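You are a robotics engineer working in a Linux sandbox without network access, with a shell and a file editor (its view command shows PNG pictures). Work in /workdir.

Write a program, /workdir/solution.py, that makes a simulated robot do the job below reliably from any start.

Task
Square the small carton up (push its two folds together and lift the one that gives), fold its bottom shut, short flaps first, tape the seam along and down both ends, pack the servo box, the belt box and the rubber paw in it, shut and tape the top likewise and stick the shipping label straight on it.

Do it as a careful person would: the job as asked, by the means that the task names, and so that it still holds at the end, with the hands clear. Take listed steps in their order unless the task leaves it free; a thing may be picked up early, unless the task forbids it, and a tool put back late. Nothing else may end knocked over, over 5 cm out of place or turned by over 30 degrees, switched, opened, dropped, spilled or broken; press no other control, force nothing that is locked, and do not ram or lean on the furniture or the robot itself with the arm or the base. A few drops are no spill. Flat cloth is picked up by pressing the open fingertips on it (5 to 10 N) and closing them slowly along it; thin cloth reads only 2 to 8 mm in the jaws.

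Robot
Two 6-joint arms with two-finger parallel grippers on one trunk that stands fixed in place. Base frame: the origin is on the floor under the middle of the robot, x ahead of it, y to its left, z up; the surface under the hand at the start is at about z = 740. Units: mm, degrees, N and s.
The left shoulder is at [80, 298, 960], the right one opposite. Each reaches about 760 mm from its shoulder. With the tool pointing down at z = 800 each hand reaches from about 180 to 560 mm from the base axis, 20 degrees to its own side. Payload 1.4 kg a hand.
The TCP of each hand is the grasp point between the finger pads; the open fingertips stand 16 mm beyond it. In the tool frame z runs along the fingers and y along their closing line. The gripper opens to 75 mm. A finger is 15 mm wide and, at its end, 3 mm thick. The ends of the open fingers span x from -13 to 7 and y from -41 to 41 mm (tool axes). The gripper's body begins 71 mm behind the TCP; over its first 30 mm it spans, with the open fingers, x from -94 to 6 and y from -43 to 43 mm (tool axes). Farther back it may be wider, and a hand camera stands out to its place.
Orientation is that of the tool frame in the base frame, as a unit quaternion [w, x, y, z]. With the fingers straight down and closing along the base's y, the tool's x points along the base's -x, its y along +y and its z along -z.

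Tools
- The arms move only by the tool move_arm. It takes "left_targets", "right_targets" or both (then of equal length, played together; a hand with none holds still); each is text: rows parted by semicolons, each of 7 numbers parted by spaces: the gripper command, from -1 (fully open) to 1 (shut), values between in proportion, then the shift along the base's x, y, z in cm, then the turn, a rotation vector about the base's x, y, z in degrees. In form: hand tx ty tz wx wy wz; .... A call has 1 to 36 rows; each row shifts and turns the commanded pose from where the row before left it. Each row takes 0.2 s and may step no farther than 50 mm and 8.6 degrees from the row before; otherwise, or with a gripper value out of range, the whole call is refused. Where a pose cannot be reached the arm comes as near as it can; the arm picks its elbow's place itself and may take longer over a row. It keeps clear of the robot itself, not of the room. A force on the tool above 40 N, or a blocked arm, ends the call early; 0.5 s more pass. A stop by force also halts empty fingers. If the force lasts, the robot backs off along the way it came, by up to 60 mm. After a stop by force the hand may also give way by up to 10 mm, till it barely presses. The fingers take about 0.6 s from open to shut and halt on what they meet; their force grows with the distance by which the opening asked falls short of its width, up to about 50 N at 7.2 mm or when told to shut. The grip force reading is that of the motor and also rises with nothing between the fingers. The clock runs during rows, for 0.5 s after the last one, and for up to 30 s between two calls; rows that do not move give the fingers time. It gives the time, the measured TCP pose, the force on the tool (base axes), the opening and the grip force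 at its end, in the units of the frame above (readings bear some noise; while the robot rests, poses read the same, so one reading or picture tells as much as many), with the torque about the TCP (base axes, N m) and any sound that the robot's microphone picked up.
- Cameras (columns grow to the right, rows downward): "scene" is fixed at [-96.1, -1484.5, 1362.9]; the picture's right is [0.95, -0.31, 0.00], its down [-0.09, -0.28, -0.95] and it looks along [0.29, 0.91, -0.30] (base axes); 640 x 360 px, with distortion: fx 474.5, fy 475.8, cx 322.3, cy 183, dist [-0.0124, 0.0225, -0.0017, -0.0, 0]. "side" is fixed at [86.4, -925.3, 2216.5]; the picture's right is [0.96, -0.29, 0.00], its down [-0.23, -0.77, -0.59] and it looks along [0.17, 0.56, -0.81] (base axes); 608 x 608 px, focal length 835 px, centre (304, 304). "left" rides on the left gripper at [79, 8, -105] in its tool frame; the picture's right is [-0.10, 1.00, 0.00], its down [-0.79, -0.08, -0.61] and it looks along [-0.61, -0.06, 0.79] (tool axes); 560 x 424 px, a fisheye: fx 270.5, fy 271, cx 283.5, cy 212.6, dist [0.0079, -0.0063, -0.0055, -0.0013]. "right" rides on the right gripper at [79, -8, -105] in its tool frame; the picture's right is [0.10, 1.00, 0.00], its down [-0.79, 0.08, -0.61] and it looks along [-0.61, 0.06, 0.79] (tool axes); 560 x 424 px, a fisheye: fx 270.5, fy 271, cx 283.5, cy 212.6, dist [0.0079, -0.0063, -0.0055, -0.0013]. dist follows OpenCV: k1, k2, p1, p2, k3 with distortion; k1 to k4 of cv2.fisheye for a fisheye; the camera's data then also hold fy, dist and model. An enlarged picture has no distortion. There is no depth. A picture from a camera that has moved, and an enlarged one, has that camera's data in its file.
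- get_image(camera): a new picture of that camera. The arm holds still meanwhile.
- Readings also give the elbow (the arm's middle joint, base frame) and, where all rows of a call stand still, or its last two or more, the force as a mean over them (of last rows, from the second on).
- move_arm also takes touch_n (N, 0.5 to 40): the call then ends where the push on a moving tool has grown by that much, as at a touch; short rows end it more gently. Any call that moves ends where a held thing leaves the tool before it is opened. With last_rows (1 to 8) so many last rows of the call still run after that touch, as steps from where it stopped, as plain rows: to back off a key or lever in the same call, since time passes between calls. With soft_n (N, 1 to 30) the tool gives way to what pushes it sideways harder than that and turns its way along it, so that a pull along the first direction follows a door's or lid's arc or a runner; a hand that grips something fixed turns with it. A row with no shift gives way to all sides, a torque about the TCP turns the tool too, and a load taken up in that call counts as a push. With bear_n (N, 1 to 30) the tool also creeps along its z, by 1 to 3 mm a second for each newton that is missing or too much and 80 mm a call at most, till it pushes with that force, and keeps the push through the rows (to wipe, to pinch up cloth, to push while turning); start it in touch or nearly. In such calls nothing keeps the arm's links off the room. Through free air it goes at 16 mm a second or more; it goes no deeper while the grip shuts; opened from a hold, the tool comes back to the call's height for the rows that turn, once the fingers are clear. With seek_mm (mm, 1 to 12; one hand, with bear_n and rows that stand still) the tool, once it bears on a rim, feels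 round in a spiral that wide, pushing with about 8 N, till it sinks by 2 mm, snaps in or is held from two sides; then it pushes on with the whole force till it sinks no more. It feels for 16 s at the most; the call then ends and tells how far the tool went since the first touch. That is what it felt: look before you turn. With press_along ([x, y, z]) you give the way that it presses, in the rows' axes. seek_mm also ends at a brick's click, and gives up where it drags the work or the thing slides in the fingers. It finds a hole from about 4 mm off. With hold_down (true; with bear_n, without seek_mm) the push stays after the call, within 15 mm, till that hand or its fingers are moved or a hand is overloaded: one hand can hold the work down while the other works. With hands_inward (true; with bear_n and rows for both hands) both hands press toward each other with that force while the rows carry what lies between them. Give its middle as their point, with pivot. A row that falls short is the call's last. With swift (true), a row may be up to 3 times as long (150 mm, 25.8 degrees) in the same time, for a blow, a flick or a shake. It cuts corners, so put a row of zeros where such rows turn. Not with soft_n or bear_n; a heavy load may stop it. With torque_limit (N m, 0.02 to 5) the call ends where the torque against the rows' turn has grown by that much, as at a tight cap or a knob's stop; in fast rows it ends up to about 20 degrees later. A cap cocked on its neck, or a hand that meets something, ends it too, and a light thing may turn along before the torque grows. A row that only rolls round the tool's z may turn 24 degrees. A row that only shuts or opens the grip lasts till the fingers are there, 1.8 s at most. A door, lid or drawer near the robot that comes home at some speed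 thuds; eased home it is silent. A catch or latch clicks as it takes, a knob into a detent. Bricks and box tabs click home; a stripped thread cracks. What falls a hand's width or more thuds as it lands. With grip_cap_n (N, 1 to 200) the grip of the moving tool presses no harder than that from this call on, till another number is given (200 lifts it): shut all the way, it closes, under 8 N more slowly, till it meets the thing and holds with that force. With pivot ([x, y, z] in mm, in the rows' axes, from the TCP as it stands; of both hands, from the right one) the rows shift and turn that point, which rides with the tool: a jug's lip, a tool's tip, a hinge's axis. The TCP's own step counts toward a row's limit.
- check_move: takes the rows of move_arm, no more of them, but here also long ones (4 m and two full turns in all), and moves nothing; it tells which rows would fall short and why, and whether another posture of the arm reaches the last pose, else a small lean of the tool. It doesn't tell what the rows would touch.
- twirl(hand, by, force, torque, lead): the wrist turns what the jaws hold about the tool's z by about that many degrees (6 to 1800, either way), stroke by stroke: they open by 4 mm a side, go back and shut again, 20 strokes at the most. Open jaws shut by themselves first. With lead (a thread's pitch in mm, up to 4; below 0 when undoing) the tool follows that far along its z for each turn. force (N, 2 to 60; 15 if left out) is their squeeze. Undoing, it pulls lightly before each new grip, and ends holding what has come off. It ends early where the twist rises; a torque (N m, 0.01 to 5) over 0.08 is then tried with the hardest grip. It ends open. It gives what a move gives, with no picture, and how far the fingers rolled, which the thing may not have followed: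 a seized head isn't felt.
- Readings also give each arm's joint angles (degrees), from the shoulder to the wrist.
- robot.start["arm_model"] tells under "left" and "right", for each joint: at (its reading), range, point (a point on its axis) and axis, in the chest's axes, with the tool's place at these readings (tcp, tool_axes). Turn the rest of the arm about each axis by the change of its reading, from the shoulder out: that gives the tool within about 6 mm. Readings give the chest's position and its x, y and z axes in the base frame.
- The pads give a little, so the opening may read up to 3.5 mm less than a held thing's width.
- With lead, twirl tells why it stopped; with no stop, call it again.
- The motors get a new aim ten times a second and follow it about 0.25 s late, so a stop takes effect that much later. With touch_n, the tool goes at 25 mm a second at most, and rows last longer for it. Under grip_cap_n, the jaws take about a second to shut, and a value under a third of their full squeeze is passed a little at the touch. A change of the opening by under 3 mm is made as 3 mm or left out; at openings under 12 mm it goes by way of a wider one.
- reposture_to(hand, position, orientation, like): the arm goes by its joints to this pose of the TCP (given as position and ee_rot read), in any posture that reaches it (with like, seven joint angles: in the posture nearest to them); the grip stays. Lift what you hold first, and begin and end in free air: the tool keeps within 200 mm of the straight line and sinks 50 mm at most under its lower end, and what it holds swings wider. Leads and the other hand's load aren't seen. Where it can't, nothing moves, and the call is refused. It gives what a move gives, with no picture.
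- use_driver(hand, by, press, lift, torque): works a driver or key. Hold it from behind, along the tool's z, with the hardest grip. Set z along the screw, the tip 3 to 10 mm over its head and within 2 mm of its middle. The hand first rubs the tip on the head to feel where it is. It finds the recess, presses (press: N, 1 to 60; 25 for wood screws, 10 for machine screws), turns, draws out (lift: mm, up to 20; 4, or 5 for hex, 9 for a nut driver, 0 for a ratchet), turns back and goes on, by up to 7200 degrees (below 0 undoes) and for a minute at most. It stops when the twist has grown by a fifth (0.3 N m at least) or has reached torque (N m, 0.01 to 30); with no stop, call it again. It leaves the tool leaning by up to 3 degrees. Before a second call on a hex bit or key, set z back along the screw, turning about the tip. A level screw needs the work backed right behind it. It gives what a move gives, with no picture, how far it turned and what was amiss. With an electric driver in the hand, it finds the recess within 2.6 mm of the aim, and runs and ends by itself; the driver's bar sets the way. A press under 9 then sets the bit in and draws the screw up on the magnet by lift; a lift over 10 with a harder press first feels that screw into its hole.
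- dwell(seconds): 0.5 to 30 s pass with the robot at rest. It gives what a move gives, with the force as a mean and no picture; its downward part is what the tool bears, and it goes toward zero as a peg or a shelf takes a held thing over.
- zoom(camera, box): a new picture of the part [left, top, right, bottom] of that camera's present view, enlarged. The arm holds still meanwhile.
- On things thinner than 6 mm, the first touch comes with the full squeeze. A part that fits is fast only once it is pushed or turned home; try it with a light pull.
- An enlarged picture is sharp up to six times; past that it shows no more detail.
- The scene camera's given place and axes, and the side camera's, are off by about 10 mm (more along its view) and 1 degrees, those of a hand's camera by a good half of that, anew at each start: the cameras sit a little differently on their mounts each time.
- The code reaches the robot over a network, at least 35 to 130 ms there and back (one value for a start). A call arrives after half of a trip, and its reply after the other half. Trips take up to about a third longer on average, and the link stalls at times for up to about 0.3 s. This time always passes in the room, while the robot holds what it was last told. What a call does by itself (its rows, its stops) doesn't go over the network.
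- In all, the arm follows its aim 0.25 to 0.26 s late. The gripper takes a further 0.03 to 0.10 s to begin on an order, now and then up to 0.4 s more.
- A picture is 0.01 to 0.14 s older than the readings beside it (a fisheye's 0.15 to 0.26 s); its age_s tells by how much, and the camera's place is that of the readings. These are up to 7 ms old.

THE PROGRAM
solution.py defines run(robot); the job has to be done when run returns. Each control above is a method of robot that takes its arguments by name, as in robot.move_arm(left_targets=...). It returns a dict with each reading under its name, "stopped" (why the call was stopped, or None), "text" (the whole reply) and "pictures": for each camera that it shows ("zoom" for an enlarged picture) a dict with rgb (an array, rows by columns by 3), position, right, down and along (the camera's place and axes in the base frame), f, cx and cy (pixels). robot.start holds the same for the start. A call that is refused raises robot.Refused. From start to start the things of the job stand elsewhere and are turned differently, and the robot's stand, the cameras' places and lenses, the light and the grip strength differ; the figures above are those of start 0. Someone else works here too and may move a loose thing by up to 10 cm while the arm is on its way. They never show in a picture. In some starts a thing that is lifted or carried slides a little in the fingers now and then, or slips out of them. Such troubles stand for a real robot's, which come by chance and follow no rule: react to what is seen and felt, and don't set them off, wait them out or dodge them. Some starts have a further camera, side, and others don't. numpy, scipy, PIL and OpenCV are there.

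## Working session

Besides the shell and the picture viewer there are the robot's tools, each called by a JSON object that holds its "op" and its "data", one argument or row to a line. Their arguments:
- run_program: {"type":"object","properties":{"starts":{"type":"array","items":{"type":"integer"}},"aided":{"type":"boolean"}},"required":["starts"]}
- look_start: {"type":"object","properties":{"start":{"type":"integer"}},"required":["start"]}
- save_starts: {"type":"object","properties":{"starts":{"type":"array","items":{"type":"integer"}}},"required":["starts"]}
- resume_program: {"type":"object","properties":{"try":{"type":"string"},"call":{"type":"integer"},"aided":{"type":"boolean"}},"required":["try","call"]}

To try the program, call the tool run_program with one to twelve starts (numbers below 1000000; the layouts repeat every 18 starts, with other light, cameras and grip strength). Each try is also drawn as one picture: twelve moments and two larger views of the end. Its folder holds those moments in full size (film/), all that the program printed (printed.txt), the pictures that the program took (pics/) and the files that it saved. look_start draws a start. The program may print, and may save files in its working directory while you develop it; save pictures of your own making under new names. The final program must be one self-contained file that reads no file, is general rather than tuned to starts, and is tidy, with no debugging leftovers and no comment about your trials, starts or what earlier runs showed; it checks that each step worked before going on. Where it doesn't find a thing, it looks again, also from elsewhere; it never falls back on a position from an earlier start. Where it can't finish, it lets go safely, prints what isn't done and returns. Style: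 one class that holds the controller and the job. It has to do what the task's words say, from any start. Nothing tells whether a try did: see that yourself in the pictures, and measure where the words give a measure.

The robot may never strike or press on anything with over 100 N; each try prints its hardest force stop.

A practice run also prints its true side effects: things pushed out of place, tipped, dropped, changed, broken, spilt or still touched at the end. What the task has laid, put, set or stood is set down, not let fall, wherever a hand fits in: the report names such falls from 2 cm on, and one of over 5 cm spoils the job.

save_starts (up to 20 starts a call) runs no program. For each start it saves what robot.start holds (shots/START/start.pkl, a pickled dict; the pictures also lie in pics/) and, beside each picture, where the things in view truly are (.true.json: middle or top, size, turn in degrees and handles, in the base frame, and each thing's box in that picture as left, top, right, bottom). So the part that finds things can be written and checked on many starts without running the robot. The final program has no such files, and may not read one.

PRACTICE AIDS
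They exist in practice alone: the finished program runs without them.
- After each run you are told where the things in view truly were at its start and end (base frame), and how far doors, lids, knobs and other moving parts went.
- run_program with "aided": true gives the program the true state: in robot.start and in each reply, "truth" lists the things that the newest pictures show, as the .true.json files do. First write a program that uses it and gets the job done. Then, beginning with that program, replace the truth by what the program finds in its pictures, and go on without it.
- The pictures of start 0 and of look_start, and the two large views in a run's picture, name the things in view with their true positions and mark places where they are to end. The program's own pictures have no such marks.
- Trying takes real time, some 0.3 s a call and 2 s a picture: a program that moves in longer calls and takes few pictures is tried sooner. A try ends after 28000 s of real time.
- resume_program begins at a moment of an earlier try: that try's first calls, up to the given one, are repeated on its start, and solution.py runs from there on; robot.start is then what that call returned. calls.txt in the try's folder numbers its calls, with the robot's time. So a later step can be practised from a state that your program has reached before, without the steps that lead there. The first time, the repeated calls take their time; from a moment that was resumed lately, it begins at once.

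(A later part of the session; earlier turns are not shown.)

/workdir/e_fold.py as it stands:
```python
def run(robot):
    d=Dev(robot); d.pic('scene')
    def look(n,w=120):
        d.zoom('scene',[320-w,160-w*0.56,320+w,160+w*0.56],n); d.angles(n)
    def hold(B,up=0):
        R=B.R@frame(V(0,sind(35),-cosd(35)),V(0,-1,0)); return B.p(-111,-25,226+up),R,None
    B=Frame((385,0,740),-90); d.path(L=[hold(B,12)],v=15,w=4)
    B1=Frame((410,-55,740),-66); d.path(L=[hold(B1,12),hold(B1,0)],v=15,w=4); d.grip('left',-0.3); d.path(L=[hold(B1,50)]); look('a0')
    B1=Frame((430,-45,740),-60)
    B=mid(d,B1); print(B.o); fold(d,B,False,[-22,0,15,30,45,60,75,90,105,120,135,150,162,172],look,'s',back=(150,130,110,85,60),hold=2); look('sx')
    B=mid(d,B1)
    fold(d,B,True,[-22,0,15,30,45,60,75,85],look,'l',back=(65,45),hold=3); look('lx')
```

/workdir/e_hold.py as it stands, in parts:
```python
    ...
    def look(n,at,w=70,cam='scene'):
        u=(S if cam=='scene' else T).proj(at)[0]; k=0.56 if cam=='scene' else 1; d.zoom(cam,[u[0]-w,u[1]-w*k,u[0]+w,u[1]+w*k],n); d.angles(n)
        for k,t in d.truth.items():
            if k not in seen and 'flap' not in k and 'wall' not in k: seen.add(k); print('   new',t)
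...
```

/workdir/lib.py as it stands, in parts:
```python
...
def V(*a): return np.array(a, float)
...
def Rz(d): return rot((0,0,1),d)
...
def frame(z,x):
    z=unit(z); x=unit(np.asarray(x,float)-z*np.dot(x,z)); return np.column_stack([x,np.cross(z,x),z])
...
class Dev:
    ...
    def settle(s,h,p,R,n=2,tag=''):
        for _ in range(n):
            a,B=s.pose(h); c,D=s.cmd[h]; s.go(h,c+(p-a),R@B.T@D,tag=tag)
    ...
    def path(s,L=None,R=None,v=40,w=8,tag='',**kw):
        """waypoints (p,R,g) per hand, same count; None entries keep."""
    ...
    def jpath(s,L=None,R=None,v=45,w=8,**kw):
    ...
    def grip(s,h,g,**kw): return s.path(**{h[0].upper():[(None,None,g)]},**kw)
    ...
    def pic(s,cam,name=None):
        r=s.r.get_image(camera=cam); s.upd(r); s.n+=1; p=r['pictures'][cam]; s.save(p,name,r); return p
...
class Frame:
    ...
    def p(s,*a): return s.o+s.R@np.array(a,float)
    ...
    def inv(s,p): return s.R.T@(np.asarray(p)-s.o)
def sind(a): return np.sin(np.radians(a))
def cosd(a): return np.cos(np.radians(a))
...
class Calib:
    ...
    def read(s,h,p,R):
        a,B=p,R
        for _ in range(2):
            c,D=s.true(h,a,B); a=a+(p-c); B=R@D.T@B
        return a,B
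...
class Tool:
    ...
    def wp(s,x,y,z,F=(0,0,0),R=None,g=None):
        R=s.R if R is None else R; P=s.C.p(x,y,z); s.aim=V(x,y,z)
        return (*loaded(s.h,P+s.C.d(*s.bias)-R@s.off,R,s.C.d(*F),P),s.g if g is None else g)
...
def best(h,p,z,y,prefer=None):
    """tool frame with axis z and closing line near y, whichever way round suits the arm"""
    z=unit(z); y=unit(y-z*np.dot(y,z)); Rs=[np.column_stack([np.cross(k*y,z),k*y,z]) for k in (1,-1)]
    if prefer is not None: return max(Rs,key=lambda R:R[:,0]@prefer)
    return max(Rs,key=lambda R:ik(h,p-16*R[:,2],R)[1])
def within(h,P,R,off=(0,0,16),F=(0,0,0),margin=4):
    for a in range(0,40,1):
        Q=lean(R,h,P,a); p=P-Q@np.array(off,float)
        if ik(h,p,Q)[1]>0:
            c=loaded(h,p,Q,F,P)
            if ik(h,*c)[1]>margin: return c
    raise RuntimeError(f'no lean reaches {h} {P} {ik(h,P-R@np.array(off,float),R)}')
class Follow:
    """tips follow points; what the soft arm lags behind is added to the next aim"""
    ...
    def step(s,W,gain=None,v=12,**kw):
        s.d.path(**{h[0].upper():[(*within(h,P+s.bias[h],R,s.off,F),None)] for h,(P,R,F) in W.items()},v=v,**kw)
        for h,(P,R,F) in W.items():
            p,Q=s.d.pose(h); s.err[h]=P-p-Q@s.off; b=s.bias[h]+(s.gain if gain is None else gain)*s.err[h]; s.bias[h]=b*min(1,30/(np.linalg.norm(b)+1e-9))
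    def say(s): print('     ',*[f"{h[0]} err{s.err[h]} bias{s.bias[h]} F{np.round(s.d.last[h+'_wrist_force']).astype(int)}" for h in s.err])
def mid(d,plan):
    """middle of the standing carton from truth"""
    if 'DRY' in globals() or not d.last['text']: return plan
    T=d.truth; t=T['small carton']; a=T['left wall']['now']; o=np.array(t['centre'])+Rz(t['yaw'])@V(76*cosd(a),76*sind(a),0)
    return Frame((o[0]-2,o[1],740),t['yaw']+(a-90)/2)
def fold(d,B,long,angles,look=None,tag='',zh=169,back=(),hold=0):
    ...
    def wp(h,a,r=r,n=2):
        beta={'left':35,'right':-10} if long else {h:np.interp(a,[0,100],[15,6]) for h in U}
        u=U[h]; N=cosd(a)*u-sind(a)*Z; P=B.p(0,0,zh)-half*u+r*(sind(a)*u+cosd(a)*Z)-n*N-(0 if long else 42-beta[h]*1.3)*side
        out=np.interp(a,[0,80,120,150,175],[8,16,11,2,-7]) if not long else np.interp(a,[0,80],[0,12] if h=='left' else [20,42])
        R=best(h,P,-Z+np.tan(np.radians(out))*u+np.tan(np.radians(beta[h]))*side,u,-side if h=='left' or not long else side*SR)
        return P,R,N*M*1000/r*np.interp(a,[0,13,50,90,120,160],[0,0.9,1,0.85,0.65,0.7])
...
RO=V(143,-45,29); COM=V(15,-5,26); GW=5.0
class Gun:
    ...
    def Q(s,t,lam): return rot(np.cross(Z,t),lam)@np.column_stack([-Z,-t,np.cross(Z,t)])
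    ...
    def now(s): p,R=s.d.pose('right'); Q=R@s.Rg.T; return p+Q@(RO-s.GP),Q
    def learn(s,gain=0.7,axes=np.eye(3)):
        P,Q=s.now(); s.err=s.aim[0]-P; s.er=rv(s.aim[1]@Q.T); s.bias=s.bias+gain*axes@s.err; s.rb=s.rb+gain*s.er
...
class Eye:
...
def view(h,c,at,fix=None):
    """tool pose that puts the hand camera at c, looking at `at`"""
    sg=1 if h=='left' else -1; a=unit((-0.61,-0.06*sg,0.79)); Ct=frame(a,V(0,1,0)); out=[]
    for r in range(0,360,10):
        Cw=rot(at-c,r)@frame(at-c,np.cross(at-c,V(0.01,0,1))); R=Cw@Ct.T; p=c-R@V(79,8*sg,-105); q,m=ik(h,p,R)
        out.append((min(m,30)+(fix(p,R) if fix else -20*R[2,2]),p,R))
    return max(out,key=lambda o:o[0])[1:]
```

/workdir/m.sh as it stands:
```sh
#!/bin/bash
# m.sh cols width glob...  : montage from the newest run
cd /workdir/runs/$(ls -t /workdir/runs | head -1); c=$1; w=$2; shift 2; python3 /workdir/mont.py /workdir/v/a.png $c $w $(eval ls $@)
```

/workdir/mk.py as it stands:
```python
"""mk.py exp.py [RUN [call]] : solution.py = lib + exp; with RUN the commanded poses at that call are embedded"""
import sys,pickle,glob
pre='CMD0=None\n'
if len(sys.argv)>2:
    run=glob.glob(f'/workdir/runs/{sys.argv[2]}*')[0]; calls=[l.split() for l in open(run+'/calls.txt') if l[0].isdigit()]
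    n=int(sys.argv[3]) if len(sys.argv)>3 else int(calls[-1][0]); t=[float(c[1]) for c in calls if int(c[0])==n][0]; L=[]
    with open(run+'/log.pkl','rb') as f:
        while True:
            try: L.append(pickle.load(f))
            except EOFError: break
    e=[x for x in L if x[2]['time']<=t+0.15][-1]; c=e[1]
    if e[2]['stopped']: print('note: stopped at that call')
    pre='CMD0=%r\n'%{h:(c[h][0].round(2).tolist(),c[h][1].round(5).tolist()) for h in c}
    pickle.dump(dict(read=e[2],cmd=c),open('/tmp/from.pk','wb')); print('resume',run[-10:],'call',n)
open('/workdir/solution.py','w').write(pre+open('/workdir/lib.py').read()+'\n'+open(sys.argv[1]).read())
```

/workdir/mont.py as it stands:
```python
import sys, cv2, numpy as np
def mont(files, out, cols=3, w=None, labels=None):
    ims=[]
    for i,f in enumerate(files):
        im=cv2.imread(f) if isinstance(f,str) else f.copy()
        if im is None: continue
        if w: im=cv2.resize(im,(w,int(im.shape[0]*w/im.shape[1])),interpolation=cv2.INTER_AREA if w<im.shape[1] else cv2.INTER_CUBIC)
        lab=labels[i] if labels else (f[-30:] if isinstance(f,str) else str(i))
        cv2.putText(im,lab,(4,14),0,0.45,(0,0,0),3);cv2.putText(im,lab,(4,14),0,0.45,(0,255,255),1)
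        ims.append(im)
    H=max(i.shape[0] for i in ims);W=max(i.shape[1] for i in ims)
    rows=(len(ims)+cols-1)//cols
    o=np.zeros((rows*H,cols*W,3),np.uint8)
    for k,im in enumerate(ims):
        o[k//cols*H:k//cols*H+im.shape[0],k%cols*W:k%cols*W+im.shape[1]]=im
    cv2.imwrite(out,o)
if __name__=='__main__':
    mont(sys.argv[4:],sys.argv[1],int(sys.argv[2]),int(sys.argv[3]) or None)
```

```bash
cd /workdir && cat > e.py <<'E'
def run(robot):
    d=Dev(robot); look=Eye(d); lk=lambda n: look(n,V(415,-60,900),110)
    def hold(B,up=0):
        R=B.R@frame(V(0,sind(35),-cosd(35)),V(0,-1,0)); return B.p(-111,-25,226+up),R,None
    B=Frame((385,0,740),-90); d.path(L=[hold(B,12)],v=15,w=4)
    B1=Frame((400,-65,740),-46); d.path(L=[hold(B1,12),hold(B1,0)],v=15,w=4); d.grip('left',-0.3); d.path(L=[hold(B1,50)]); lk('a0')
    B1=Frame((420,-55,740),-40)
    B=mid(d,B1); print(B.o); fold(d,B,False,[-22,0,15,30,45,60,75,90,105,120,135,150,162,172],None,'s',back=(150,130,110,85,60),hold=2); lk('sx')
    B=mid(d,B1)
    fold(d,B,True,[-22,0,15,30,45,60,75,85],None,'l',back=(65,45),hold=3); lk('lx')
E
python3 mk.py e.py 036 81 && ls runs/036_start0/*.pkl | tr '\n' ' '; python3 dry.py 0 036_start0/$(ls runs/036_start0 | grep pkl | grep -v log | head -1) -g
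```

```text
resume 036_start0 call 81
runs/036_start0/a0.pkl runs/036_start0/a1.pkl runs/036_start0/b115.pkl runs/036_start0/b140.pkl runs/036_start0/b30.pkl runs/036_start0/b60.pkl runs/036_start0/b90.pkl runs/036_start0/log.pkl DRY FAIL RuntimeError('unreachable  left row 10/12 p=[304.9  -2.5 978. ] q=[ 59.5  32.1  65.1  92.1 123.9 106.4] m=-4.1')
   426 B1=Frame((400,-65,740),-46); d.path(L=[hold(B1,12),hold(B1,0)],v=15,w=4); d.grip('left',-0.3); d.path(L=[hold(B1,50)]); lk('a0')
   94 if m<-0.5: raise RuntimeError(f'unreachable {tag} {h} row {j}/{N} p={p} q={q} m={m:.1f}')
call: armgap lowL lowR marginL marginR beam
0: 345 182 182 46 29 65
```

```bash
cd /workdir && sed -i 's/B1=Frame((400,-65,740),-46)/B1=Frame((400,-70,740),-50)/; s/d.path(L=\[hold(B1,50)\])/d.path(L=[within("left",hold(B1,50)[0],hold(B1,50)[1],(0,0,0))])/' e.py && python3 mk.py e.py 036 81 && python3 dry.py 0 036_start0/a1.pkl -g
```

```text
resume 036_start0 call 81
dry ok, t=45
call: armgap lowL lowR marginL marginR beam
0: 345 182 182 46 29 65 | 1: 182 182 182 1 29 65 | 2: 182 182 182 3 29 65 | 3: 194 182 182 5 29 65 | 4: 142 182 182 6 7 65 | 5: 143 182 182 10 6 65 | 6: 126 182 182 15 7 65 | 7: 99 182 182 17 6 65 | 8: 107 182 182 18 6 65 | 9: 117 182 182 19 5 65 | 10: 119 182 182 20 5 65 | 11: 117 177 181 21 4 65 | 12: 104 167 171 21 5 65 | 13: 89 160 162 21 5 65 | 14: 80 153 153 21 9 65 | 15: 63 144 143 20 17 65 | 16: 47 138 137 14 23 65 | 17: 32 135 133 8 27 65 | 18: 24 132 131 6 31 65 | 19: 23 135 132 9 22 65 | 20: 38 149 143 21 15 65 | 21: 65 163 158 21 7 65 | 22: 80 181 176 21 6 65 | 23: 97 182 182 21 6 65 | 24: 112 182 182 20 5 65 | 25: 115 182 182 22 6 65 | 26: 151 182 182 38 20 65 | 27: 111 182 182 45 27 65 | 28: 54 182 182 44 29 65 | 29: 63 182 182 42 41 65 | 30: 69 182 182 41 48 65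 | 31: 65 182 182 42 53 65 | 32: 61 181 175 43 51 65 | 33: 54 174 169 46 51 65 | 34: 49 182 180 46 51 65 | 35: 64 182 182 45 44 65 | 36: 87 182 182 37 36 65
```

{"op": "resume_program", "data": {
  "try": "036_start0",
  "call": 81,
  "aided": true
}}

```text
start 0: the program ran to its end; ended at 203 s after 44 calls; force stops 0; side effects: none; picture: runs/047_start0/film.png
truly, at the start (base frame, mm): small carton middle [419.0, -71.0, 742.0], turned -84.0 degrees; servo box middle [389.0, 236.0, 764.0], turned 114.0 degrees; small carton inside top [377.0, -75.0, 818.0], turned -84.0 degrees; belt box middle [294.0, 255.0, 761.0], turned 109.0 degrees; rubber paw middle [350.0, 333.0, 764.0], turned -69.0 degrees; shipping label middle [541.0, 209.0, 815.0], turned -98.0 degrees; order board middle [335.0, 271.0, 744.0], turned 111.0 degrees; small carton left bottom flap middle [334.0, -45.0, 748.0], turned to 0.0 degrees (shut 90.0, open 0.0); small carton front bottom flap middle [333.0, -80.0, 742.0], turned to 0.0 degrees (shut 90.0, open 0.0); small carton left wall middle [416.0, -36.0, 748.0], turned to 2.0 degrees (shut 90.0, open 0.0); small carton back bottom flap middle [348.0, -229.0, 751.0], turned to 0.0 degrees (shut 90.0, open 0.0); label feeder middle [567.0, 205.0, 777.0], turned -98.0 degrees; small carton right bottom flap middle [356.0, -264.0, 744.0], turned to -0.0 degrees (shut 90.0, open 0.0); small carton back wall middle [434.0, -221.0, 751.0], turned to 178.0 degrees (shut 90.0, open 0.0); small carton left top flap middle [498.0, -28.0, 748.0], turned to 0.0 degrees (shut 90.0, open 0.0); small carton front top flap middle [505.0, -63.0, 742.0], turned to 0.0 degrees (shut 90.0, open 0.0)
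truly, at the end (base frame, mm): small carton middle [356.0, -124.0, 864.0], turned -41.0 degrees; servo box middle [389.0, 236.0, 764.0], turned 114.0 degrees; small carton inside top [406.0, -66.0, 906.0], turned -41.0 degrees; belt box middle [294.0, 255.0, 761.0], turned 109.0 degrees; rubber paw middle [350.0, 333.0, 764.0], turned -69.0 degrees; shipping label middle [541.0, 209.0, 815.0], turned -98.0 degrees; small carton front bottom flap middle [373.0, -104.0, 938.0], turned to 46.0 degrees (shut 90.0, open 0.0); small carton back bottom flap middle [443.0, -32.0, 940.0], turned to 44.0 degrees (shut 90.0, open 0.0); small carton left bottom flap middle [351.0, -21.0, 906.0], turned to 93.1 degrees (shut 90.0, open 0.0); small carton back wall middle [461.0, -12.0, 864.0], turned to 92.6 degrees (shut 90.0, open 0.0); small carton right bottom flap middle [465.0, -116.0, 902.0], turned to 98.4 degrees (shut 90.0, open 0.0); small carton left wall middle [324.0, 5.0, 864.0], turned to 87.4 degrees (shut 90.0, open 0.0); small carton right wall middle [493.0, -141.0, 864.0], turned to 87.4 degrees (shut 90.0, open 0.0); small carton front top flap middle [359.0, -121.0, 778.0], turned to 6.6 degrees (shut 90.0, open 0.0); small carton back top flap middle [461.0, -12.0, 778.0], turned to -0.3 degrees (shut 90.0, open 0.0); small carton left top flap middle [324.0, 5.0, 781.0], turned to 0.0 degrees (shut 90.0, open 0.0)
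truly, parts that move: small carton left bottom flap turns from 90 (shut) to 0 (open) degrees: 0 at the start, -1.3 to 162.5 on the way, 93.1 at the end; small carton front bottom flap turns from 90 (shut) to 0 (open) degrees: 0 at the start, -3.4 to 82.5 on the way, 46 at the end; small carton left wall turns from 90 (shut) to 0 (open) degrees: 2 at the start, 2 to 88.3 on the way, 87.4 at the end; small carton back bottom flap turns from 90 (shut) to 0 (open) degrees: 0 at the start, -1.6 to 78.9 on the way, 44 at the end; small carton right bottom flap turns from 90 (shut) to 0 (open) degrees: -0 at the start, -0.9 to 170.8 on the way, 98.4 at the end; small carton back wall turns from 90 (shut) to 0 (open) degrees: 178 at the start, 91.7 to 178 on the way, 92.6 at the end; small carton left top flap turns from 90 (shut) to 0 (open) degrees: 0 at the start, 0 to 0 on the way, 0 at the end; small carton front top flap turns from 90 (shut) to 0 (open) degrees: 0 at the start, 0 to 10.3 on the way, 6.6 at the end
a0 walls L/R/B 85.4 85.4 94.6 | b LRFB -0.9 -0.9 0.5 0.6 | t LRFB 0.0 ? 5.0 0.5 | [359.0, -110.0, 864.0] -46.0 90 call 7
[415.7 -61.8 740. ]
sx walls L/R/B 88.3 88.3 91.7 | b LRFB 93.2 98.5 -1.5 -1.4 | t LRFB 0.0 -0.1 6.3 0.5 | [355.0, -118.0, 864.0] -45.0 90 call 30
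lx walls L/R/B 87.4 87.4 92.6 | b LRFB 93.1 98.4 46.0 44.0 | t LRFB 0.0 -0.1 6.6 -0.3 | [356.0, -124.0, 864.0] -41.0 90 call 44
```

```bash
cd /workdir && cp e.py e_fold.py && cat > e.py <<'E'
def run(robot):
    d=Dev(robot); look=Eye(d); B1=Frame((406,-68,740),-42); B=mid(d,B1); G=Frame((400,-502,740),8); g=Gun(d); H=175
    G1=Frame(G.p(*g.GP)-Rz(18)@g.GP,18); R=G1.R@g.Rg
    RL=best('left',B.p(-60,0,230),B.d(0.55,0,-1),B.d(0,1,0),B.d(-1,0,0))
    d.jpath(R=[(G1.p(*g.GP+V(-10,0,150)),R,-0.6)],L=[(*within('left',B.p(-30,0,255),RL),-1)]); d.go('right',G1.p(*g.GP+V(-10,0,45))); d.go('right',G1.p(*g.GP),v=10); d.settle('right',G1.p(*g.GP),R,1)
    d.grip('right',1,tag='grip')
    d.path(R=[g.wp(G1.p(*RO+V(0,0,z)),G1.R,w=w) for z,w in ((5,1),(130,1))],v=15)
    f=Follow(d,gain=0.4)
    for z,F,gg in ((222,0,-1),(205,6,-1),(190,10,-0.6),(180,13,0),(176,15,0.2)):
        d.g['left']=gg; f.step({'left':(B.p(-30,0,z),RL,-F*Z)})
    f.say(); look('a2',B.p(0,0,170)); B=mid(d,B1); t=B.d(-1,0,0)
    d.jpath(R=[g.wp(B.p(170,-130,200),g.Q(t,0)),g.wp(B.p(150,0,150),g.Q(t,0))])
    def go(x,z,lam,F=0,a=0,v=10,gain=0.5):
        n=B.d(cosd(a),0,sind(a)); d.path(R=[g.wp(B.p(x,0,z),g.Q(t,lam),-F*n)],v=v,w=4); g.learn(gain,np.eye(3)-np.outer(n,n)*(F>0))
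        print(f'  {x:.0f} {z:.0f} {lam} F{F} roller',B.inv(g.now()[0]),'F',np.round(B.R.T@d.last['right_wrist_force']),'er',np.round(g.er),d.last.get('heard') or '')
    go(145,145,0,gain=0.9); go(135,145,0,gain=0.7); go(130,145,0)
    for F in (1,2,3,4,5,6,7):
        go(124,145,0,F,v=5)
        if d.last.get('heard'): break
    look('b0',B.p(113,0,150),40)
    go(124,158,0,F+1,v=5); go(124,170,0,F+1,v=5); go(124,172,0,2,v=5)
    for a in (30,60,90): go(112+11*cosd(a),H-2+11*sind(a),3,2,a,v=4)
    go(108,184,5,7,90,v=5); go(90,184,8,8,90,v=5); go(65,184,10,8,90,v=8); look('b1',B.p(113,0,150),40)
    R2=best('left',B.p(-60,55,230),B.d(0.45,-0.8,-1),B.d(0,1,0),B.d(-1,0,0))
    d.path(L=[within('left',B.p(-30,0,195),RL),(*within('left',B.p(-60,55,200),R2),1)],v=15); f.bias['left']*=0
    for z,F in ((190,0),(180,0),(176,8),(176,14)): f.step({'left':(B.p(-60,55,z),R2,-F*Z)})
    f.say(); look('b2',B.p(0,0,170),70)
    for x,lam in ((30,20),(-5,30),(-40,40),(-75,50),(-100,52),(-108,52)): go(x,184,lam,8,90,v=8)
    go(-110,184,52,2,90,v=5)
    for a in (120,150,180): go(-112+11*cosd(a),H-2+11*sind(a),52,2,a,v=4)
    go(-124,168,52,F+1,180,v=5); go(-124,150,52,F+1,180,v=5); go(-124,125,52,F+1,180,v=5); look('b3',B.p(-90,0,170),55)
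    for lam in (47,42,37,32,27,22):
        go(-124,125,lam,3,180,v=5)
        if 'snap' in str(d.last.get('heard')): break
    look('b4',B.p(-90,0,170),55); go(-150,130,lam); go(-160,220,lam)
    d.path(L=[within('left',B.p(-60,65,200),R2),within('left',B.p(-60,120,240),R2)],v=15)
    d.jpath(R=[g.wp(B.p(100,-150,260),g.Q(t,0))])
    d.jpath(L=[(*view('left',V(330,200,1060),B.p(-113,0,150)),-1)]); d.pic('left','b5'); look('b6',B.p(0,0,170),70)
E
python3 mk.py e.py 047 && python3 dry.py 0 047_start0/lx.pkl -g
```

```text
resume 047_start0 call 125
dry ok, t=97
call: armgap lowL lowR marginL marginR beam
0: 97 182 155 31 11 65 | 1: 317 182 50 31 11 65 | 2: 320 182 5 31 9 65 | 3: 321 182 5 31 9 65 | 4: 321 182 5 31 9 65 | 5: 315 182 16 31 9 65 | 6: 314 182 155 33 9 65 | 7: 313 180 155 39 9 65 | 8: 319 159 155 38 9 65 | 9: 326 150 155 35 9 65 | 10: 326 138 155 35 9 65 | 11: 155 138 166 35 15 65 | 12: 148 138 182 35 42 65 | 13: 130 138 182 35 42 65 | 14: 125 138 182 35 44 65 | 15: 115 138 182 35 44 65 | 16: 106 138 182 35 44 65 | 17: 96 138 182 35 45 65 | 18: 85 138 182 35 46 65 | 19: 73 138 182 35 47 65 | 20: 60 138 182 35 49 65 | 21: 48 138 182 35 51 65 | 22: 40 138 182 35 53 65 | 23: 41 138 182 35 55 65 | 24: 48 138 182 35 58 65 | 25: 82 138 182 35 59 65 | 26: 86 138 182 35 56 65 | 27: 95 138 182 35 54 65 | 28: 85 138 182 35 54 65 | 29: 62 138 182 35 55 65 | 30: 31 138 182 35 57 65 | 31: 32 150 182 27 57 65 | 32: 97 182 182 29 57 65 | 33: 100 182 182 31 57 65 | 34: 103 151 182 31 57 65 | 35: 117 140 182 29 57 65 | 36: 82 140 182 29 48 65 | 37: 78 140 182 29 42 65 | 38: 82 140 182 29 40 65 | 39: 86 140 182 29 40 65 | 40: 73 140 182 29 38 65 | 41: 70 140 182 29 37 65 | 42: 69 140 182 29 35 65 | 43: 66 140 182 29 33 65 | 44: 67 140 182 29 34 65 | 45: 68 140 182 29 34 65 | 46: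 71 140 182 29 24 65 | 47: 75 140 182 29 26 65 | 48: 55 140 182 29 31 65 | 49: 55 140 182 29 31 65 | 50: 75 140 182 29 34 65 | 51: 90 140 182 29 40 65 | 52: 89 140 182 29 43 65 | 53: 87 140 182 29 44 65 | 54: 86 140 182 29 45 65 | 55: 76 140 182 29 46 65 | 56: 65 140 182 29 50 65 | 57: 70 154 182 5 60 65 | 58: 115 182 182 5 28 65 | 59: 282 182 182 9 28 65
```

{"op": "resume_program", "data": {
  "try": "047_start0",
  "call": 125,
  "aided": true
}}

```text
start 0: the program ran to its end; ended at 254 s after 35 calls; force stops 0; side effects: parcel back bottom is still touched; parcel front bottom is still touched; parcel gun is still touched; picture: runs/048_start0/film.png
truly, at the start (base frame, mm): small carton middle [419.0, -71.0, 742.0], turned -84.0 degrees; servo box middle [389.0, 236.0, 764.0], turned 114.0 degrees; small carton inside top [377.0, -75.0, 818.0], turned -84.0 degrees; belt box middle [294.0, 255.0, 761.0], turned 109.0 degrees; rubber paw middle [350.0, 333.0, 764.0], turned -69.0 degrees; shipping label middle [541.0, 209.0, 815.0], turned -98.0 degrees; order board middle [335.0, 271.0, 744.0], turned 111.0 degrees; small carton left bottom flap middle [334.0, -45.0, 748.0], turned to 0.0 degrees (shut 90.0, open 0.0); small carton front bottom flap middle [333.0, -80.0, 742.0], turned to 0.0 degrees (shut 90.0, open 0.0); small carton left wall middle [416.0, -36.0, 748.0], turned to 2.0 degrees (shut 90.0, open 0.0); small carton back bottom flap middle [348.0, -229.0, 751.0], turned to 0.0 degrees (shut 90.0, open 0.0); label feeder middle [567.0, 205.0, 777.0], turned -98.0 degrees; small carton right bottom flap middle [356.0, -264.0, 744.0], turned to -0.0 degrees (shut 90.0, open 0.0); small carton back wall middle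 [434.0, -221.0, 751.0], turned to 178.0 degrees (shut 90.0, open 0.0); small carton left top flap middle [498.0, -28.0, 748.0], turned to 0.0 degrees (shut 90.0, open 0.0); small carton front top flap middle [505.0, -63.0, 742.0], turned to 0.0 degrees (shut 90.0, open 0.0)
truly, at the end (base frame, mm): small carton middle [340.0, -111.0, 864.0], turned -43.0 degrees; servo box middle [389.0, 236.0, 764.0], turned 114.0 degrees; small carton inside top [393.0, -54.0, 906.0], turned -43.0 degrees; belt box middle [294.0, 255.0, 761.0], turned 109.0 degrees; rubber paw middle [350.0, 333.0, 764.0], turned -69.0 degrees; shipping label middle [541.0, 209.0, 815.0], turned -98.0 degrees; small carton left bottom flap middle [340.0, -8.0, 906.0], turned to 93.0 degrees (shut 90.0, open 0.0); small carton front bottom flap middle [366.0, -83.0, 919.0], turned to 79.2 degrees (shut 90.0, open 0.0); small carton back bottom flap middle [424.0, -30.0, 919.0], turned to 79.3 degrees (shut 90.0, open 0.0); red tape gun middle [484.0, -158.0, 1026.0], turned -54.0 degrees; small carton left wall middle [313.0, 20.0, 864.0], turned to 87.4 degrees (shut 90.0, open 0.0); small carton right bottom flap middle [450.0, -106.0, 903.0], turned to 98.2 degrees (shut 90.0, open 0.0); small carton back wall middle [450.0, -2.0, 864.0], turned to 92.6 degrees (shut 90.0, open 0.0); small carton right wall middle [477.0, -132.0, 864.0], turned to 87.4 degrees (shut 90.0, open 0.0); small carton left top flap middle [313.0, 20.0, 781.0], turned to 0.0 degrees (shut 90.0, open 0.0); small carton front top flap middle [344.0, -107.0, 778.0], turned to 6.6 degrees (shut 90.0, open 0.0)
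truly, parts that move: small carton left bottom flap turns from 90 (shut) to 0 (open) degrees: 0 at the start, -1.3 to 162.5 on the way, 93 at the end; small carton front bottom flap turns from 90 (shut) to 0 (open) degrees: 0 at the start, -3.4 to 90.4 on the way, 79.2 at the end; small carton left wall turns from 90 (shut) to 0 (open) degrees: 2 at the start, 2 to 88.3 on the way, 87.4 at the end; small carton back bottom flap turns from 90 (shut) to 0 (open) degrees: 0 at the start, -1.6 to 90.5 on the way, 79.3 at the end; small carton right bottom flap turns from 90 (shut) to 0 (open) degrees: -0 at the start, -0.9 to 170.8 on the way, 98.2 at the end; small carton back wall turns from 90 (shut) to 0 (open) degrees: 178 at the start, 91.7 to 178 on the way, 92.6 at the end; small carton left top flap turns from 90 (shut) to 0 (open) degrees: 0 at the start, 0 to 0 on the way, 0 at the end; small carton front top flap turns from 90 (shut) to 0 (open) degrees: 0 at the start, 0 to 10.3 on the way, 6.6 at the end
grip t=212.5 | r p[ 334.1 -530.4  760. ] e[ 1.8 -7.7  5.2] er[-0.6 -0.4 -0.4] F[-0.5 -1.   1.8] w21.8
      l err[ 6.8 -4.3  5.5] bias[ 9.1 -5.1  5. ] F[ 0  0 11]
a2 walls L/R/B 87.4 87.4 92.6 | b LRFB 93.0 98.3 90.4 90.3 | t LRFB 0.0 -0.1 6.7 0.9 | [354.0, -124.0, 864.0] -41.0 90 call 14
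   new {'name': 'red tape gun', 'centre': [394.0, -488.0, 897.0], 'size': [307.0, 125.0, 58.0], 'yaw': 18.0, 'tilt': 1, 'foot_top_z': [867.0, 928.0], 'handles': [[311.0, -534.0, 898.0]]}
  145 145 0 F0 roller [144.8  -1.9 152.1] F [ 2.  1. -2.] er [-1.  0.  0.] 
  135 145 0 F0 roller [135.2   1.4 143.6] F [ 2.  2. -2.] er [-0. -0. -0.] 
  130 145 0 F0 roller [131.6   0.9 142.2] F [ 3.  2. -3.] er [-0. -0. -0.] 
  124 145 0 F1 roller [120.5  -0.  142.2] F [ 2.  1. -4.] er [-0. -1. -0.] 
  124 145 0 F2 roller [119.3   0.3 143.5] F [ 5.  3. -2.] er [-0. -1.  0.] 
  124 145 0 F3 roller [119.   -0.2 144.7] F [ 3. -1. -4.] er [-0. -0.  0.] 
  124 145 0 F4 roller [117.6   0.1 145. ] F [ 7.  2. -3.] er [-0. -0.  0.] 
  124 145 0 F5 roller [117.3  -0.  144.3] F [ 4.  1. -4.] er [-0. -0. -0.] rip
b0 walls L/R/B 87.4 87.4 92.6 | b LRFB 93.0 98.3 90.4 90.4 | t LRFB 0.0 -0.1 6.7 0.9 | [354.0, -124.0, 864.0] -41.0 90 call 24
  124 158 0 F6 roller [115.5  -2.4 150.6] F [ 6. -0. -6.] er [ 0. -1. -0.] 
  124 170 0 F6 roller [115.7  -3.  167.4] F [ 4. -1. -6.] er [ 0. -0. -0.] rip
  124 172 0 F2 roller [114.4   1.8 176.6] F [ 3.  2. -3.] er [-0.  0. -0.] 
  122 178 3 F2 roller [103.6   2.3 183.1] F [ 1.  1. -2.] er [-1. -1. -1.] 
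  118 183 3 F2 roller [104.8   1.5 182.9] F [3. 3. 0.] er [-0.  0. -0.] 
  112 184 3 F2 roller [115.7  -2.7 178.6] F [ 1.  1. -2.] er [1. 1. 1.] 
  108 184 5 F7 roller [119.1 -26.8 146.2] F [ 3.  0. -3.] er [ 4. -4.  3.] 
  90 184 8 F8 roller [117.7 -26.3 136.9] F [ 6.  1. -3.] er [ 5. -1.  4.] 
  65 184 10 F8 roller [113.8 -20.5 137.3] F [ 8.  1. -2.] er [6. 2. 5.] 
b1 walls L/R/B 87.4 87.4 92.6 | b LRFB 93.0 98.3 90.4 90.5 | t LRFB 0.0 -0.1 6.8 0.9 | [354.0, -124.0, 864.0] -41.0 90 call 34
 t=253.7 | l p[365.2 -32.4 940. ] e[-34.2 -55.1 -11.8] er[ 23.8 -22.5  15.4] F[-2.6  4.3  1.7] w30.3 STOP left hand out of reach, approached as far as the arm can: row 6 (row 6: the arm would meet the other arm; short by 14.0 mm and 3.0 degrees)
```

```bash
cd /workdir
python3 - <<'E'
s=open('/workdir/e.py').read()
a=s.index("    go(145,145,0,gain"); b=s.index("    R2=best(")
s=s[:a]+'''    go(145,145,-5,gain=0.9); go(135,145,-5,gain=0.7); go(130,145,-5)
    for F in (2,4,5,6,7):
        go(120,145,-5,F,v=5)
        if d.last.get('heard'): break
    go(118,158,-5,F+1,v=5); go(118,168,-5,F+1,v=5); go(118,172,-5,2,v=5,gain=0); go(112,187,-5,v=5,gain=0); go(96,185,-5,v=5,gain=0.3); look('b0',B.p(113,0,150),40)
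    go(96,182,-5,5,90,v=5,gain=0); go(94,182,-5,9,90,v=5); go(78,182,-5,9,90,v=5); look('b1',B.p(113,0,150),40)
'''+s[b:]
s=s.replace("B.p(-30,0,255)","B.p(-40,0,255)").replace("B.p(-30,0,z)","B.p(-40,0,z)").replace("B.p(-30,0,195)","B.p(-45,0,195)").replace("B.d(0.55,0,-1)","B.d(0.7,0,-1)")
a=s.index("    for x,lam in ((30,20)"); b=s.index("    for lam in (47")
s=s[:a]+'''    for x,lam in ((55,8),(25,20),(-5,32),(-40,42),(-70,50),(-92,52),(-104,52)): go(x,182,lam,9,90,v=8)
    go(-112,182,52,5,90,v=5,gain=0);  go(-122,182,52,2,90,v=5,gain=0); go(-130,165,52,v=5,gain=0); go(-128,162,52,v=5)
    go(-122,162,52,3,180,v=5); go(-122,160,52,F+1,180,v=5); go(-122,145,52,F+1,180,v=5); go(-122,125,52,F+1,180,v=5); look('b3',B.p(-90,0,170),55)
'''+s[b:].replace('go(-124,125','go(-122,125')
s=s.replace("B=mid(d,B1); t=B.d(-1,0,0)","B=mid(d,B1); t=B.d(-1,0,0); print(B.o)")
open('/workdir/e.py','w').write(s)
E
python3 mk.py e.py 047 && python3 dry.py 0 047_start0/lx.pkl -g
```

```text
resume 047_start0 call 125
dry ok, t=100
call: armgap lowL lowR marginL marginR beam
0: 97 182 155 35 11 65 | 1: 317 182 50 43 11 65 | 2: 320 182 5 43 9 65 | 3: 321 182 5 43 9 65 | 4: 321 182 5 43 9 65 | 5: 315 182 16 43 9 65 | 6: 313 182 155 46 9 65 | 7: 313 177 155 51 9 65 | 8: 319 156 155 49 9 65 | 9: 326 144 155 46 9 65 | 10: 326 131 155 46 9 65 | 11: 185 131 166 46 15 65 | 12: 191 131 182 46 38 65 | 13: 180 131 182 46 38 65 | 14: 176 131 182 46 40 65 | 15: 157 131 182 46 39 65 | 16: 138 131 182 46 39 65 | 17: 119 131 182 46 41 65 | 18: 105 131 182 46 44 65 | 19: 93 131 182 46 46 65 | 20: 83 131 182 46 48 65 | 21: 81 131 182 46 51 65 | 22: 85 131 182 46 53 65 | 23: 115 131 182 46 61 65 | 24: 115 131 182 46 64 65 | 25: 110 131 182 46 59 65 | 26: 100 131 182 46 59 65 | 27: 103 131 182 46 54 65 | 28: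 102 144 182 27 54 65 | 29: 142 182 182 29 54 65 | 30: 143 182 182 31 54 65 | 31: 146 151 182 31 54 65 | 32: 156 140 182 29 54 65 | 33: 108 140 182 29 55 65 | 34: 77 140 182 29 46 65 | 35: 75 140 182 29 40 65 | 36: 77 140 182 29 39 65 | 37: 88 140 182 29 39 65 | 38: 76 140 182 29 39 65 | 39: 71 140 182 29 37 65 | 40: 67 140 182 29 35 65 | 41: 63 140 182 29 33 65 | 42: 62 140 182 29 31 65 | 43: 63 140 182 29 32 65 | 44: 64 140 182 29 31 65 | 45: 69 140 182 29 24 65 | 46: 73 140 182 29 26 65 | 47: 55 140 182 29 31 65 | 48: 55 140 182 29 31 65 | 49: 74 140 182 29 34 65 | 50: 90 140 182 29 40 65 | 51: 89 140 182 29 42 65 | 52: 87 140 182 29 44 65 | 53: 87 140 182 29 45 65 | 54: 76 140 182 29 46 65 | 55: 65 140 182 29 50 65 | 56: 70 154 182 5 60 65 | 57: 116 182 182 5 28 65 | 58: 282 182 182 9 28 65
```

{"op": "resume_program", "data": {
  "try": "047_start0",
  "call": 125,
  "aided": true
}}

```text
start 0: the program ran to its end; ended at 340 s after 67 calls; force stops 0; side effects: parcel gun is still touched; picture: runs/049_start0/film.png
truly, at the start (base frame, mm): small carton middle [419.0, -71.0, 742.0], turned -84.0 degrees; servo box middle [389.0, 236.0, 764.0], turned 114.0 degrees; small carton inside top [377.0, -75.0, 818.0], turned -84.0 degrees; belt box middle [294.0, 255.0, 761.0], turned 109.0 degrees; rubber paw middle [350.0, 333.0, 764.0], turned -69.0 degrees; shipping label middle [541.0, 209.0, 815.0], turned -98.0 degrees; order board middle [335.0, 271.0, 744.0], turned 111.0 degrees; small carton left bottom flap middle [334.0, -45.0, 748.0], turned to 0.0 degrees (shut 90.0, open 0.0); small carton front bottom flap middle [333.0, -80.0, 742.0], turned to 0.0 degrees (shut 90.0, open 0.0); small carton left wall middle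 [416.0, -36.0, 748.0], turned to 2.0 degrees (shut 90.0, open 0.0); small carton back bottom flap middle [348.0, -229.0, 751.0], turned to 0.0 degrees (shut 90.0, open 0.0); label feeder middle [567.0, 205.0, 777.0], turned -98.0 degrees; small carton right bottom flap middle [356.0, -264.0, 744.0], turned to -0.0 degrees (shut 90.0, open 0.0); small carton back wall middle [434.0, -221.0, 751.0], turned to 178.0 degrees (shut 90.0, open 0.0); small carton left top flap middle [498.0, -28.0, 748.0], turned to 0.0 degrees (shut 90.0, open 0.0); small carton front top flap middle [505.0, -63.0, 742.0], turned to 0.0 degrees (shut 90.0, open 0.0)
truly, at the end (base frame, mm): small carton middle [469.0, -432.0, 864.0], turned 37.0 degrees; servo box middle [389.0, 236.0, 764.0], turned 114.0 degrees; small carton inside top [423.0, -370.0, 906.0], turned 37.0 degrees; belt box middle [294.0, 255.0, 761.0], turned 109.0 degrees; rubber paw middle [350.0, 333.0, 764.0], turned -69.0 degrees; shipping label middle [541.0, 209.0, 815.0], turned -98.0 degrees; red tape gun middle [371.0, -351.0, 1041.0], turned -153.0 degrees; small carton back bottom flap middle [398.0, -340.0, 912.0], turned to 90.4 degrees (shut 90.0, open 0.0); small carton front bottom flap middle [446.0, -401.0, 912.0], turned to 90.2 degrees (shut 90.0, open 0.0); small carton left bottom flap middle [363.0, -415.0, 906.0], turned to 92.8 degrees (shut 90.0, open 0.0); small carton right bottom flap middle [482.0, -327.0, 903.0], turned to 97.6 degrees (shut 90.0, open 0.0); small carton back wall middle [375.0, -310.0, 864.0], turned to 89.5 degrees (shut 90.0, open 0.0); small carton left wall middle [333.0, -438.0, 864.0], turned to 90.5 degrees (shut 90.0, open 0.0); small carton right wall middle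 [511.0, -303.0, 864.0], turned to 90.5 degrees (shut 90.0, open 0.0); label feeder middle [567.0, 205.0, 777.0], turned -98.0 degrees; order board middle [335.0, 271.0, 744.0], turned 111.0 degrees
truly, parts that move: small carton left bottom flap turns from 90 (shut) to 0 (open) degrees: 0 at the start, 0 to 94.2 on the way, 92.8 at the end; small carton front bottom flap turns from 90 (shut) to 0 (open) degrees: 0 at the start, 0 to 90.5 on the way, 90.2 at the end; small carton left wall turns from 90 (shut) to 0 (open) degrees: 2 at the start, 2 to 90.6 on the way, 90.5 at the end; small carton back bottom flap turns from 90 (shut) to 0 (open) degrees: 0 at the start, 0 to 90.6 on the way, 90.4 at the end; small carton right bottom flap turns from 90 (shut) to 0 (open) degrees: -0 at the start, -0 to 98.4 on the way, 97.6 at the end; small carton back wall turns from 90 (shut) to 0 (open) degrees: 178 at the start, 89.4 to 178 on the way, 89.5 at the end; small carton left top flap turns from 90 (shut) to 0 (open) degrees: 0 at the start, -0.2 to 0 on the way, -0.2 at the end; small carton front top flap turns from 90 (shut) to 0 (open) degrees: 0 at the start, 0 to 7.4 on the way, 7.4 at the end
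[ 31.4 -58.2 185.3] F [-2.  2.  2.] er [15.  9. 11.] 
  -122 125 52 F15 roller [ 67.6 -10.8 174.4] F [-1. -2.  9.] er [ 5. 12.  8.] 
b3 walls L/R/B 90.5 90.5 89.5 | b LRFB 92.9 98.2 90.1 90.5 | t LRFB 0.0 -0.1 7.4 0.7 | [415.0, -143.0, 864.0] -28.0 90 call 53
  -122 125 47 F3 roller [ 11.5 104.2 169.1] F [ 4. -8.  5.] er [-19.   9.  -4.] rip
  -122 125 42 F3 roller [  5.9  96.7 167.3] F [ 4. -3.  6.] er [-14.   8.  -4.] 
 t=295.5 | r p[ 370.6   26.9 1099.5] e[ 51.4 -25.  119.6] er[  3.7 -27.7  -9.4] F[-1.1 -0.7  1.6] w21.8 STOP stopped in row 7 (right hand): the arm was blocked; the commanded pose is now the measured one
  -122 125 37 F3 roller [ 27.2  88.  182.9] F [-0. -1.  2.] er [-8. 12. -2.] 
 t=303.4 | r p[ 391.9   29.2 1110.1] e[ 63.7  -0.2 168.9] er[ 13.4 -34.6  -6.4] F[-2.3 -4.3  1.7] w21.8 STOP stopped in row 33 (right hand): the arm was blocked; the commanded pose is now the measured one
  -122 125 32 F3 roller [ 15.6 125.7 184.8] F [ 1. -5.  2.] er [-12.  14.  -6.] 
 t=311.8 | r p[ 396.9   24.9 1110.4] e[ 56.   19.1 167.7] er[ 16.4 -32.6  -2.3] F[-0.6 -1.2  0.8] w21.8 STOP stopped in row 36 (right hand): the arm was blocked; the commanded pose is now the measured one
  -122 125 27 F3 roller [  8.8 131.5 181. ] F [ 0. -1.  1.] er [-13.  15.  -6.] 
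 t=320.3 | r p[ 389.8   18.4 1070.9] e[ 40.6  32.9 129.1] er[ 13.9 -23.4   2. ] F[-0.4  0.8 -3.2] w21.8 STOP stopped in row 36 (right hand): the arm was blocked; the commanded pose is now the measured one heard:snap
  -122 125 22 F3 roller [-16.8  98.9 126.8] F [-1.  0. -3.] er [-9.  9. -8.] snap
b4 walls L/R/B 90.5 90.5 89.5 | b LRFB 93.2 97.8 90.3 90.5 | t LRFB -0.2 -0.1 7.4 6.9 | [404.0, -172.0, 864.0] -27.0 90 call 60
   new {'name': 'label feeder', 'centre': [567.0, 205.0, 777.0], 'size': [120.0, 118.0, 75.0], 'yaw': -98.0, 'tilt': 0, 'foot_top_z': [740.0, 815.0]}
 t=327.8 | r p[340.9  44.5 957. ] e[ 81.5  88.8 150.8] er[ 30.4 -21.4  -4.6] F[-0.7 -1.2  1. ] w21.8 STOP stopped in row 31 (right hand): the arm was blocked; the commanded pose is now the measured one
  -150 130 22 F0 roller [-177.1    7.5   11.3] F [ 0. -1.  1.] er [-15. -26.  -7.] 
  -160 220 22 F0 roller [-141.3 -247.9   58. ] F [ 1.  0. -9.] er [ 26. -35.   3.] 
b6 walls L/R/B 90.5 90.5 89.5 | b LRFB 92.8 97.6 90.2 90.4 | t LRFB -0.2 -0.1 7.4 6.9 | [469.0, -432.0, 864.0] 37.0 90 call 67
   new {'name': 'order board', 'centre': [335.0, 271.0, 744.0], 'size': [200.0, 160.0, 8.0], 'yaw': 111.0, 'tilt': 0, 'foot_top_z': [740.0, 748.0]}
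```

```bash
cd /workdir && head -42 runs/049_start0/printed.txt | cut -c1-170; ./m.sh 3 560 'b[0-3].png'
```

```text
grip t=212.3 | r p[ 333.2 -528.4  759.2] e[ 1.  -6.3  4.5] er[-0.6 -0.2 -0.4] F[-1.5  1.3  0.8] w21.8
      l err[ 7.2 -6.2  4.9] bias[ 9.5 -7.5  4.8] F[-2  2 12]
a2 walls L/R/B 87.5 87.5 92.5 | b LRFB 93.0 98.3 90.4 90.2 | t LRFB 0.0 -0.1 7.3 0.4 | [354.0, -124.0, 863.0] -41.0 90 call 14
   new {'name': 'red tape gun', 'centre': [395.0, -489.0, 898.0], 'size': [307.0, 125.0, 58.0], 'yaw': 18.0, 'tilt': 1, 'foot_top_z': [867.0, 929.0], 'handles': [[311.0, 
[404.3 -68.9 740. ]
  145 145 -5 F0 roller [139.7  -4.6 147.6] F [-2. -1. -3.] er [-0. -0.  1.] 
  135 145 -5 F0 roller [138.2   1.2 149.7] F [ 2. -0. -3.] er [-0.  0.  0.] 
  130 145 -5 F0 roller [132.7   3.2 145.7] F [ 0. -0. -5.] er [-0.  0. -0.] 
  120 145 -5 F2 roller [120.1   0.5 140.8] F [ 3.  1. -4.] er [-0. -1. -0.] 
  120 145 -5 F4 roller [118.4   1.1 141.8] F [ 6.  1. -3.] er [-0. -1.  0.] 
  120 145 -5 F5 roller [117.1   0.7 142.5] F [ 7.  2. -3.] er [-0. -1.  0.] rip
  118 158 -5 F6 roller [115.5  -3.1 151.8] F [ 5. -1. -5.] er [ 0. -1. -0.] 
  118 168 -5 F6 roller [115.4  -2.4 164.9] F [ 5. -1. -5.] er [ 0. -0.  0.] rip
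  118 172 -5 F2 roller [114.5   1.4 176.8] F [ 5.  1. -3.] er [-0.  1. -0.] 
  112 187 -5 F0 roller [109.9   0.8 187. ] F [ 0. -1. -6.] er [-0.  0. -0.] 
  96 185 -5 F0 roller [ 96.5   1.1 191.8] F [ 3.  2. -3.] er [-0.  1. -1.] 
b0 walls L/R/B 87.5 87.5 92.5 | b LRFB 92.9 98.3 90.4 90.4 | t LRFB 0.0 -0.1 7.4 0.4 | [354.0, -124.0, 863.0] -41.0 90 call 27
   new {'name': 'small carton inside', 'top': [404.0, -66.0, 906.0], 'size': [208.0, 138.0], 'yaw': -41.0}
  96 182 -5 F5 roller [ 95.8  -0.  183.4] F [-0. -1. -0.] er [0. 0. 0.] rip
  94 182 -5 F9 roller [ 95.8  -0.6 182.2] F [-1. -1.  2.] er [0. 0. 0.] 
  78 182 -5 F9 roller [ 89.8   1.6 182.3] F [3. 1. 4.] er [1. 1. 1.] 
b1 walls L/R/B 87.5 87.5 92.5 | b LRFB 92.9 98.3 90.4 90.5 | t LRFB 0.0 -0.1 7.4 0.4 | [354.0, -124.0, 863.0] -41.0 90 call 31
      l err[ 1.1 -3.   5.9] bias[ 0.8 -0.5 -4.5] F[-1  0 11]
b2 walls L/R/B 87.5 87.5 92.5 | b LRFB 92.9 98.3 90.3 90.5 | t LRFB 0.0 -0.1 7.4 0.3 | [354.0, -124.0, 863.0] -41.0 90 call 37
  55 182 8 F9 roller [ 56.3  -0.2 182.3] F [3. 2. 5.] er [0. 0. 0.] 
  25 182 20 F9 roller [ 24.5  -1.5 182.1] F [1. 1. 5.] er [-0. -0.  0.] 
  -5 182 32 F9 roller [-11.   -1.9 182.3] F [0. 1. 6.] er [-0. -1. -1.] snap
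  -40 182 42 F9 roller [-42.1  -1.9 182.3] F [1. 1. 3.] er [-0. -0. -0.] 
  -70 182 50 F9 roller [-66.4  -1.7 182.5] F [ 2. -1.  4.] er [ 0.  0. -0.] 
  -92 182 52 F9 roller [-86.6  -2.7 182.7] F [ 4. -2.  2.] er [1. 0. 0.] 
  -104 182 52 F9 roller [-100.1   -1.1  183.1] F [ 3. -1.  3.] er [0. 0. 0.] 
  -112 182 52 F5 roller [-121.1    3.4  180.4] F [ 2. -2. -1.] er [-2. -1. -0.] 
  -122 182 52 F2 roller [-136.1    6.1  175. ] F [ 2. -1. -4.] er [-2. -2. -1.] 
  -130 165 52 F0 roller [-140.8    9.9  174.1] F [ 1.  0. -3.] er [-3. -0. -1.] 
  -128 162 52 F0 roller [-139.7   10.1  172. ] F [-2.  1. -2.] er [-3. -0. -1.] 
  -122 162 52 F3 roller [-126.9    2.8  166.4] F [-3. -2. -4.] er [-1.  0.  0.] 
  -122 160 52 F15 roller [-12.6 -78.1 223.6] F [-0. -1. -4.] er [23.  9. 12.] rip, snap
  -122 145 52 F15 roller [ 31.4 -58.2 185.3] F [-2.  2.  2.] er [15.  9. 11.] 
  -122 125 52 F15 roller [ 67.6 -10.8 174.4] F [-1. -2.  9.] er [ 5. 12.  8.] 
b3 walls L/R/B 90.5 90.5 89.5 | b LRFB 92.9 98.2 90.1 90.5 | t LRFB 0.0 -0.1 7.4 0.7 | [415.0, -143.0, 864.0] -28.0 90 call 53
  -122 125 47 F3 roller [ 11.5 104.2 169.1] F [ 4. -8.  5.] er [-19.   9.  -4.] rip
  -122 125 42 F3 roller [  5.9  96.7 167.3] F [ 4. -3.  6.] er [-14.   8.  -4.] 
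```

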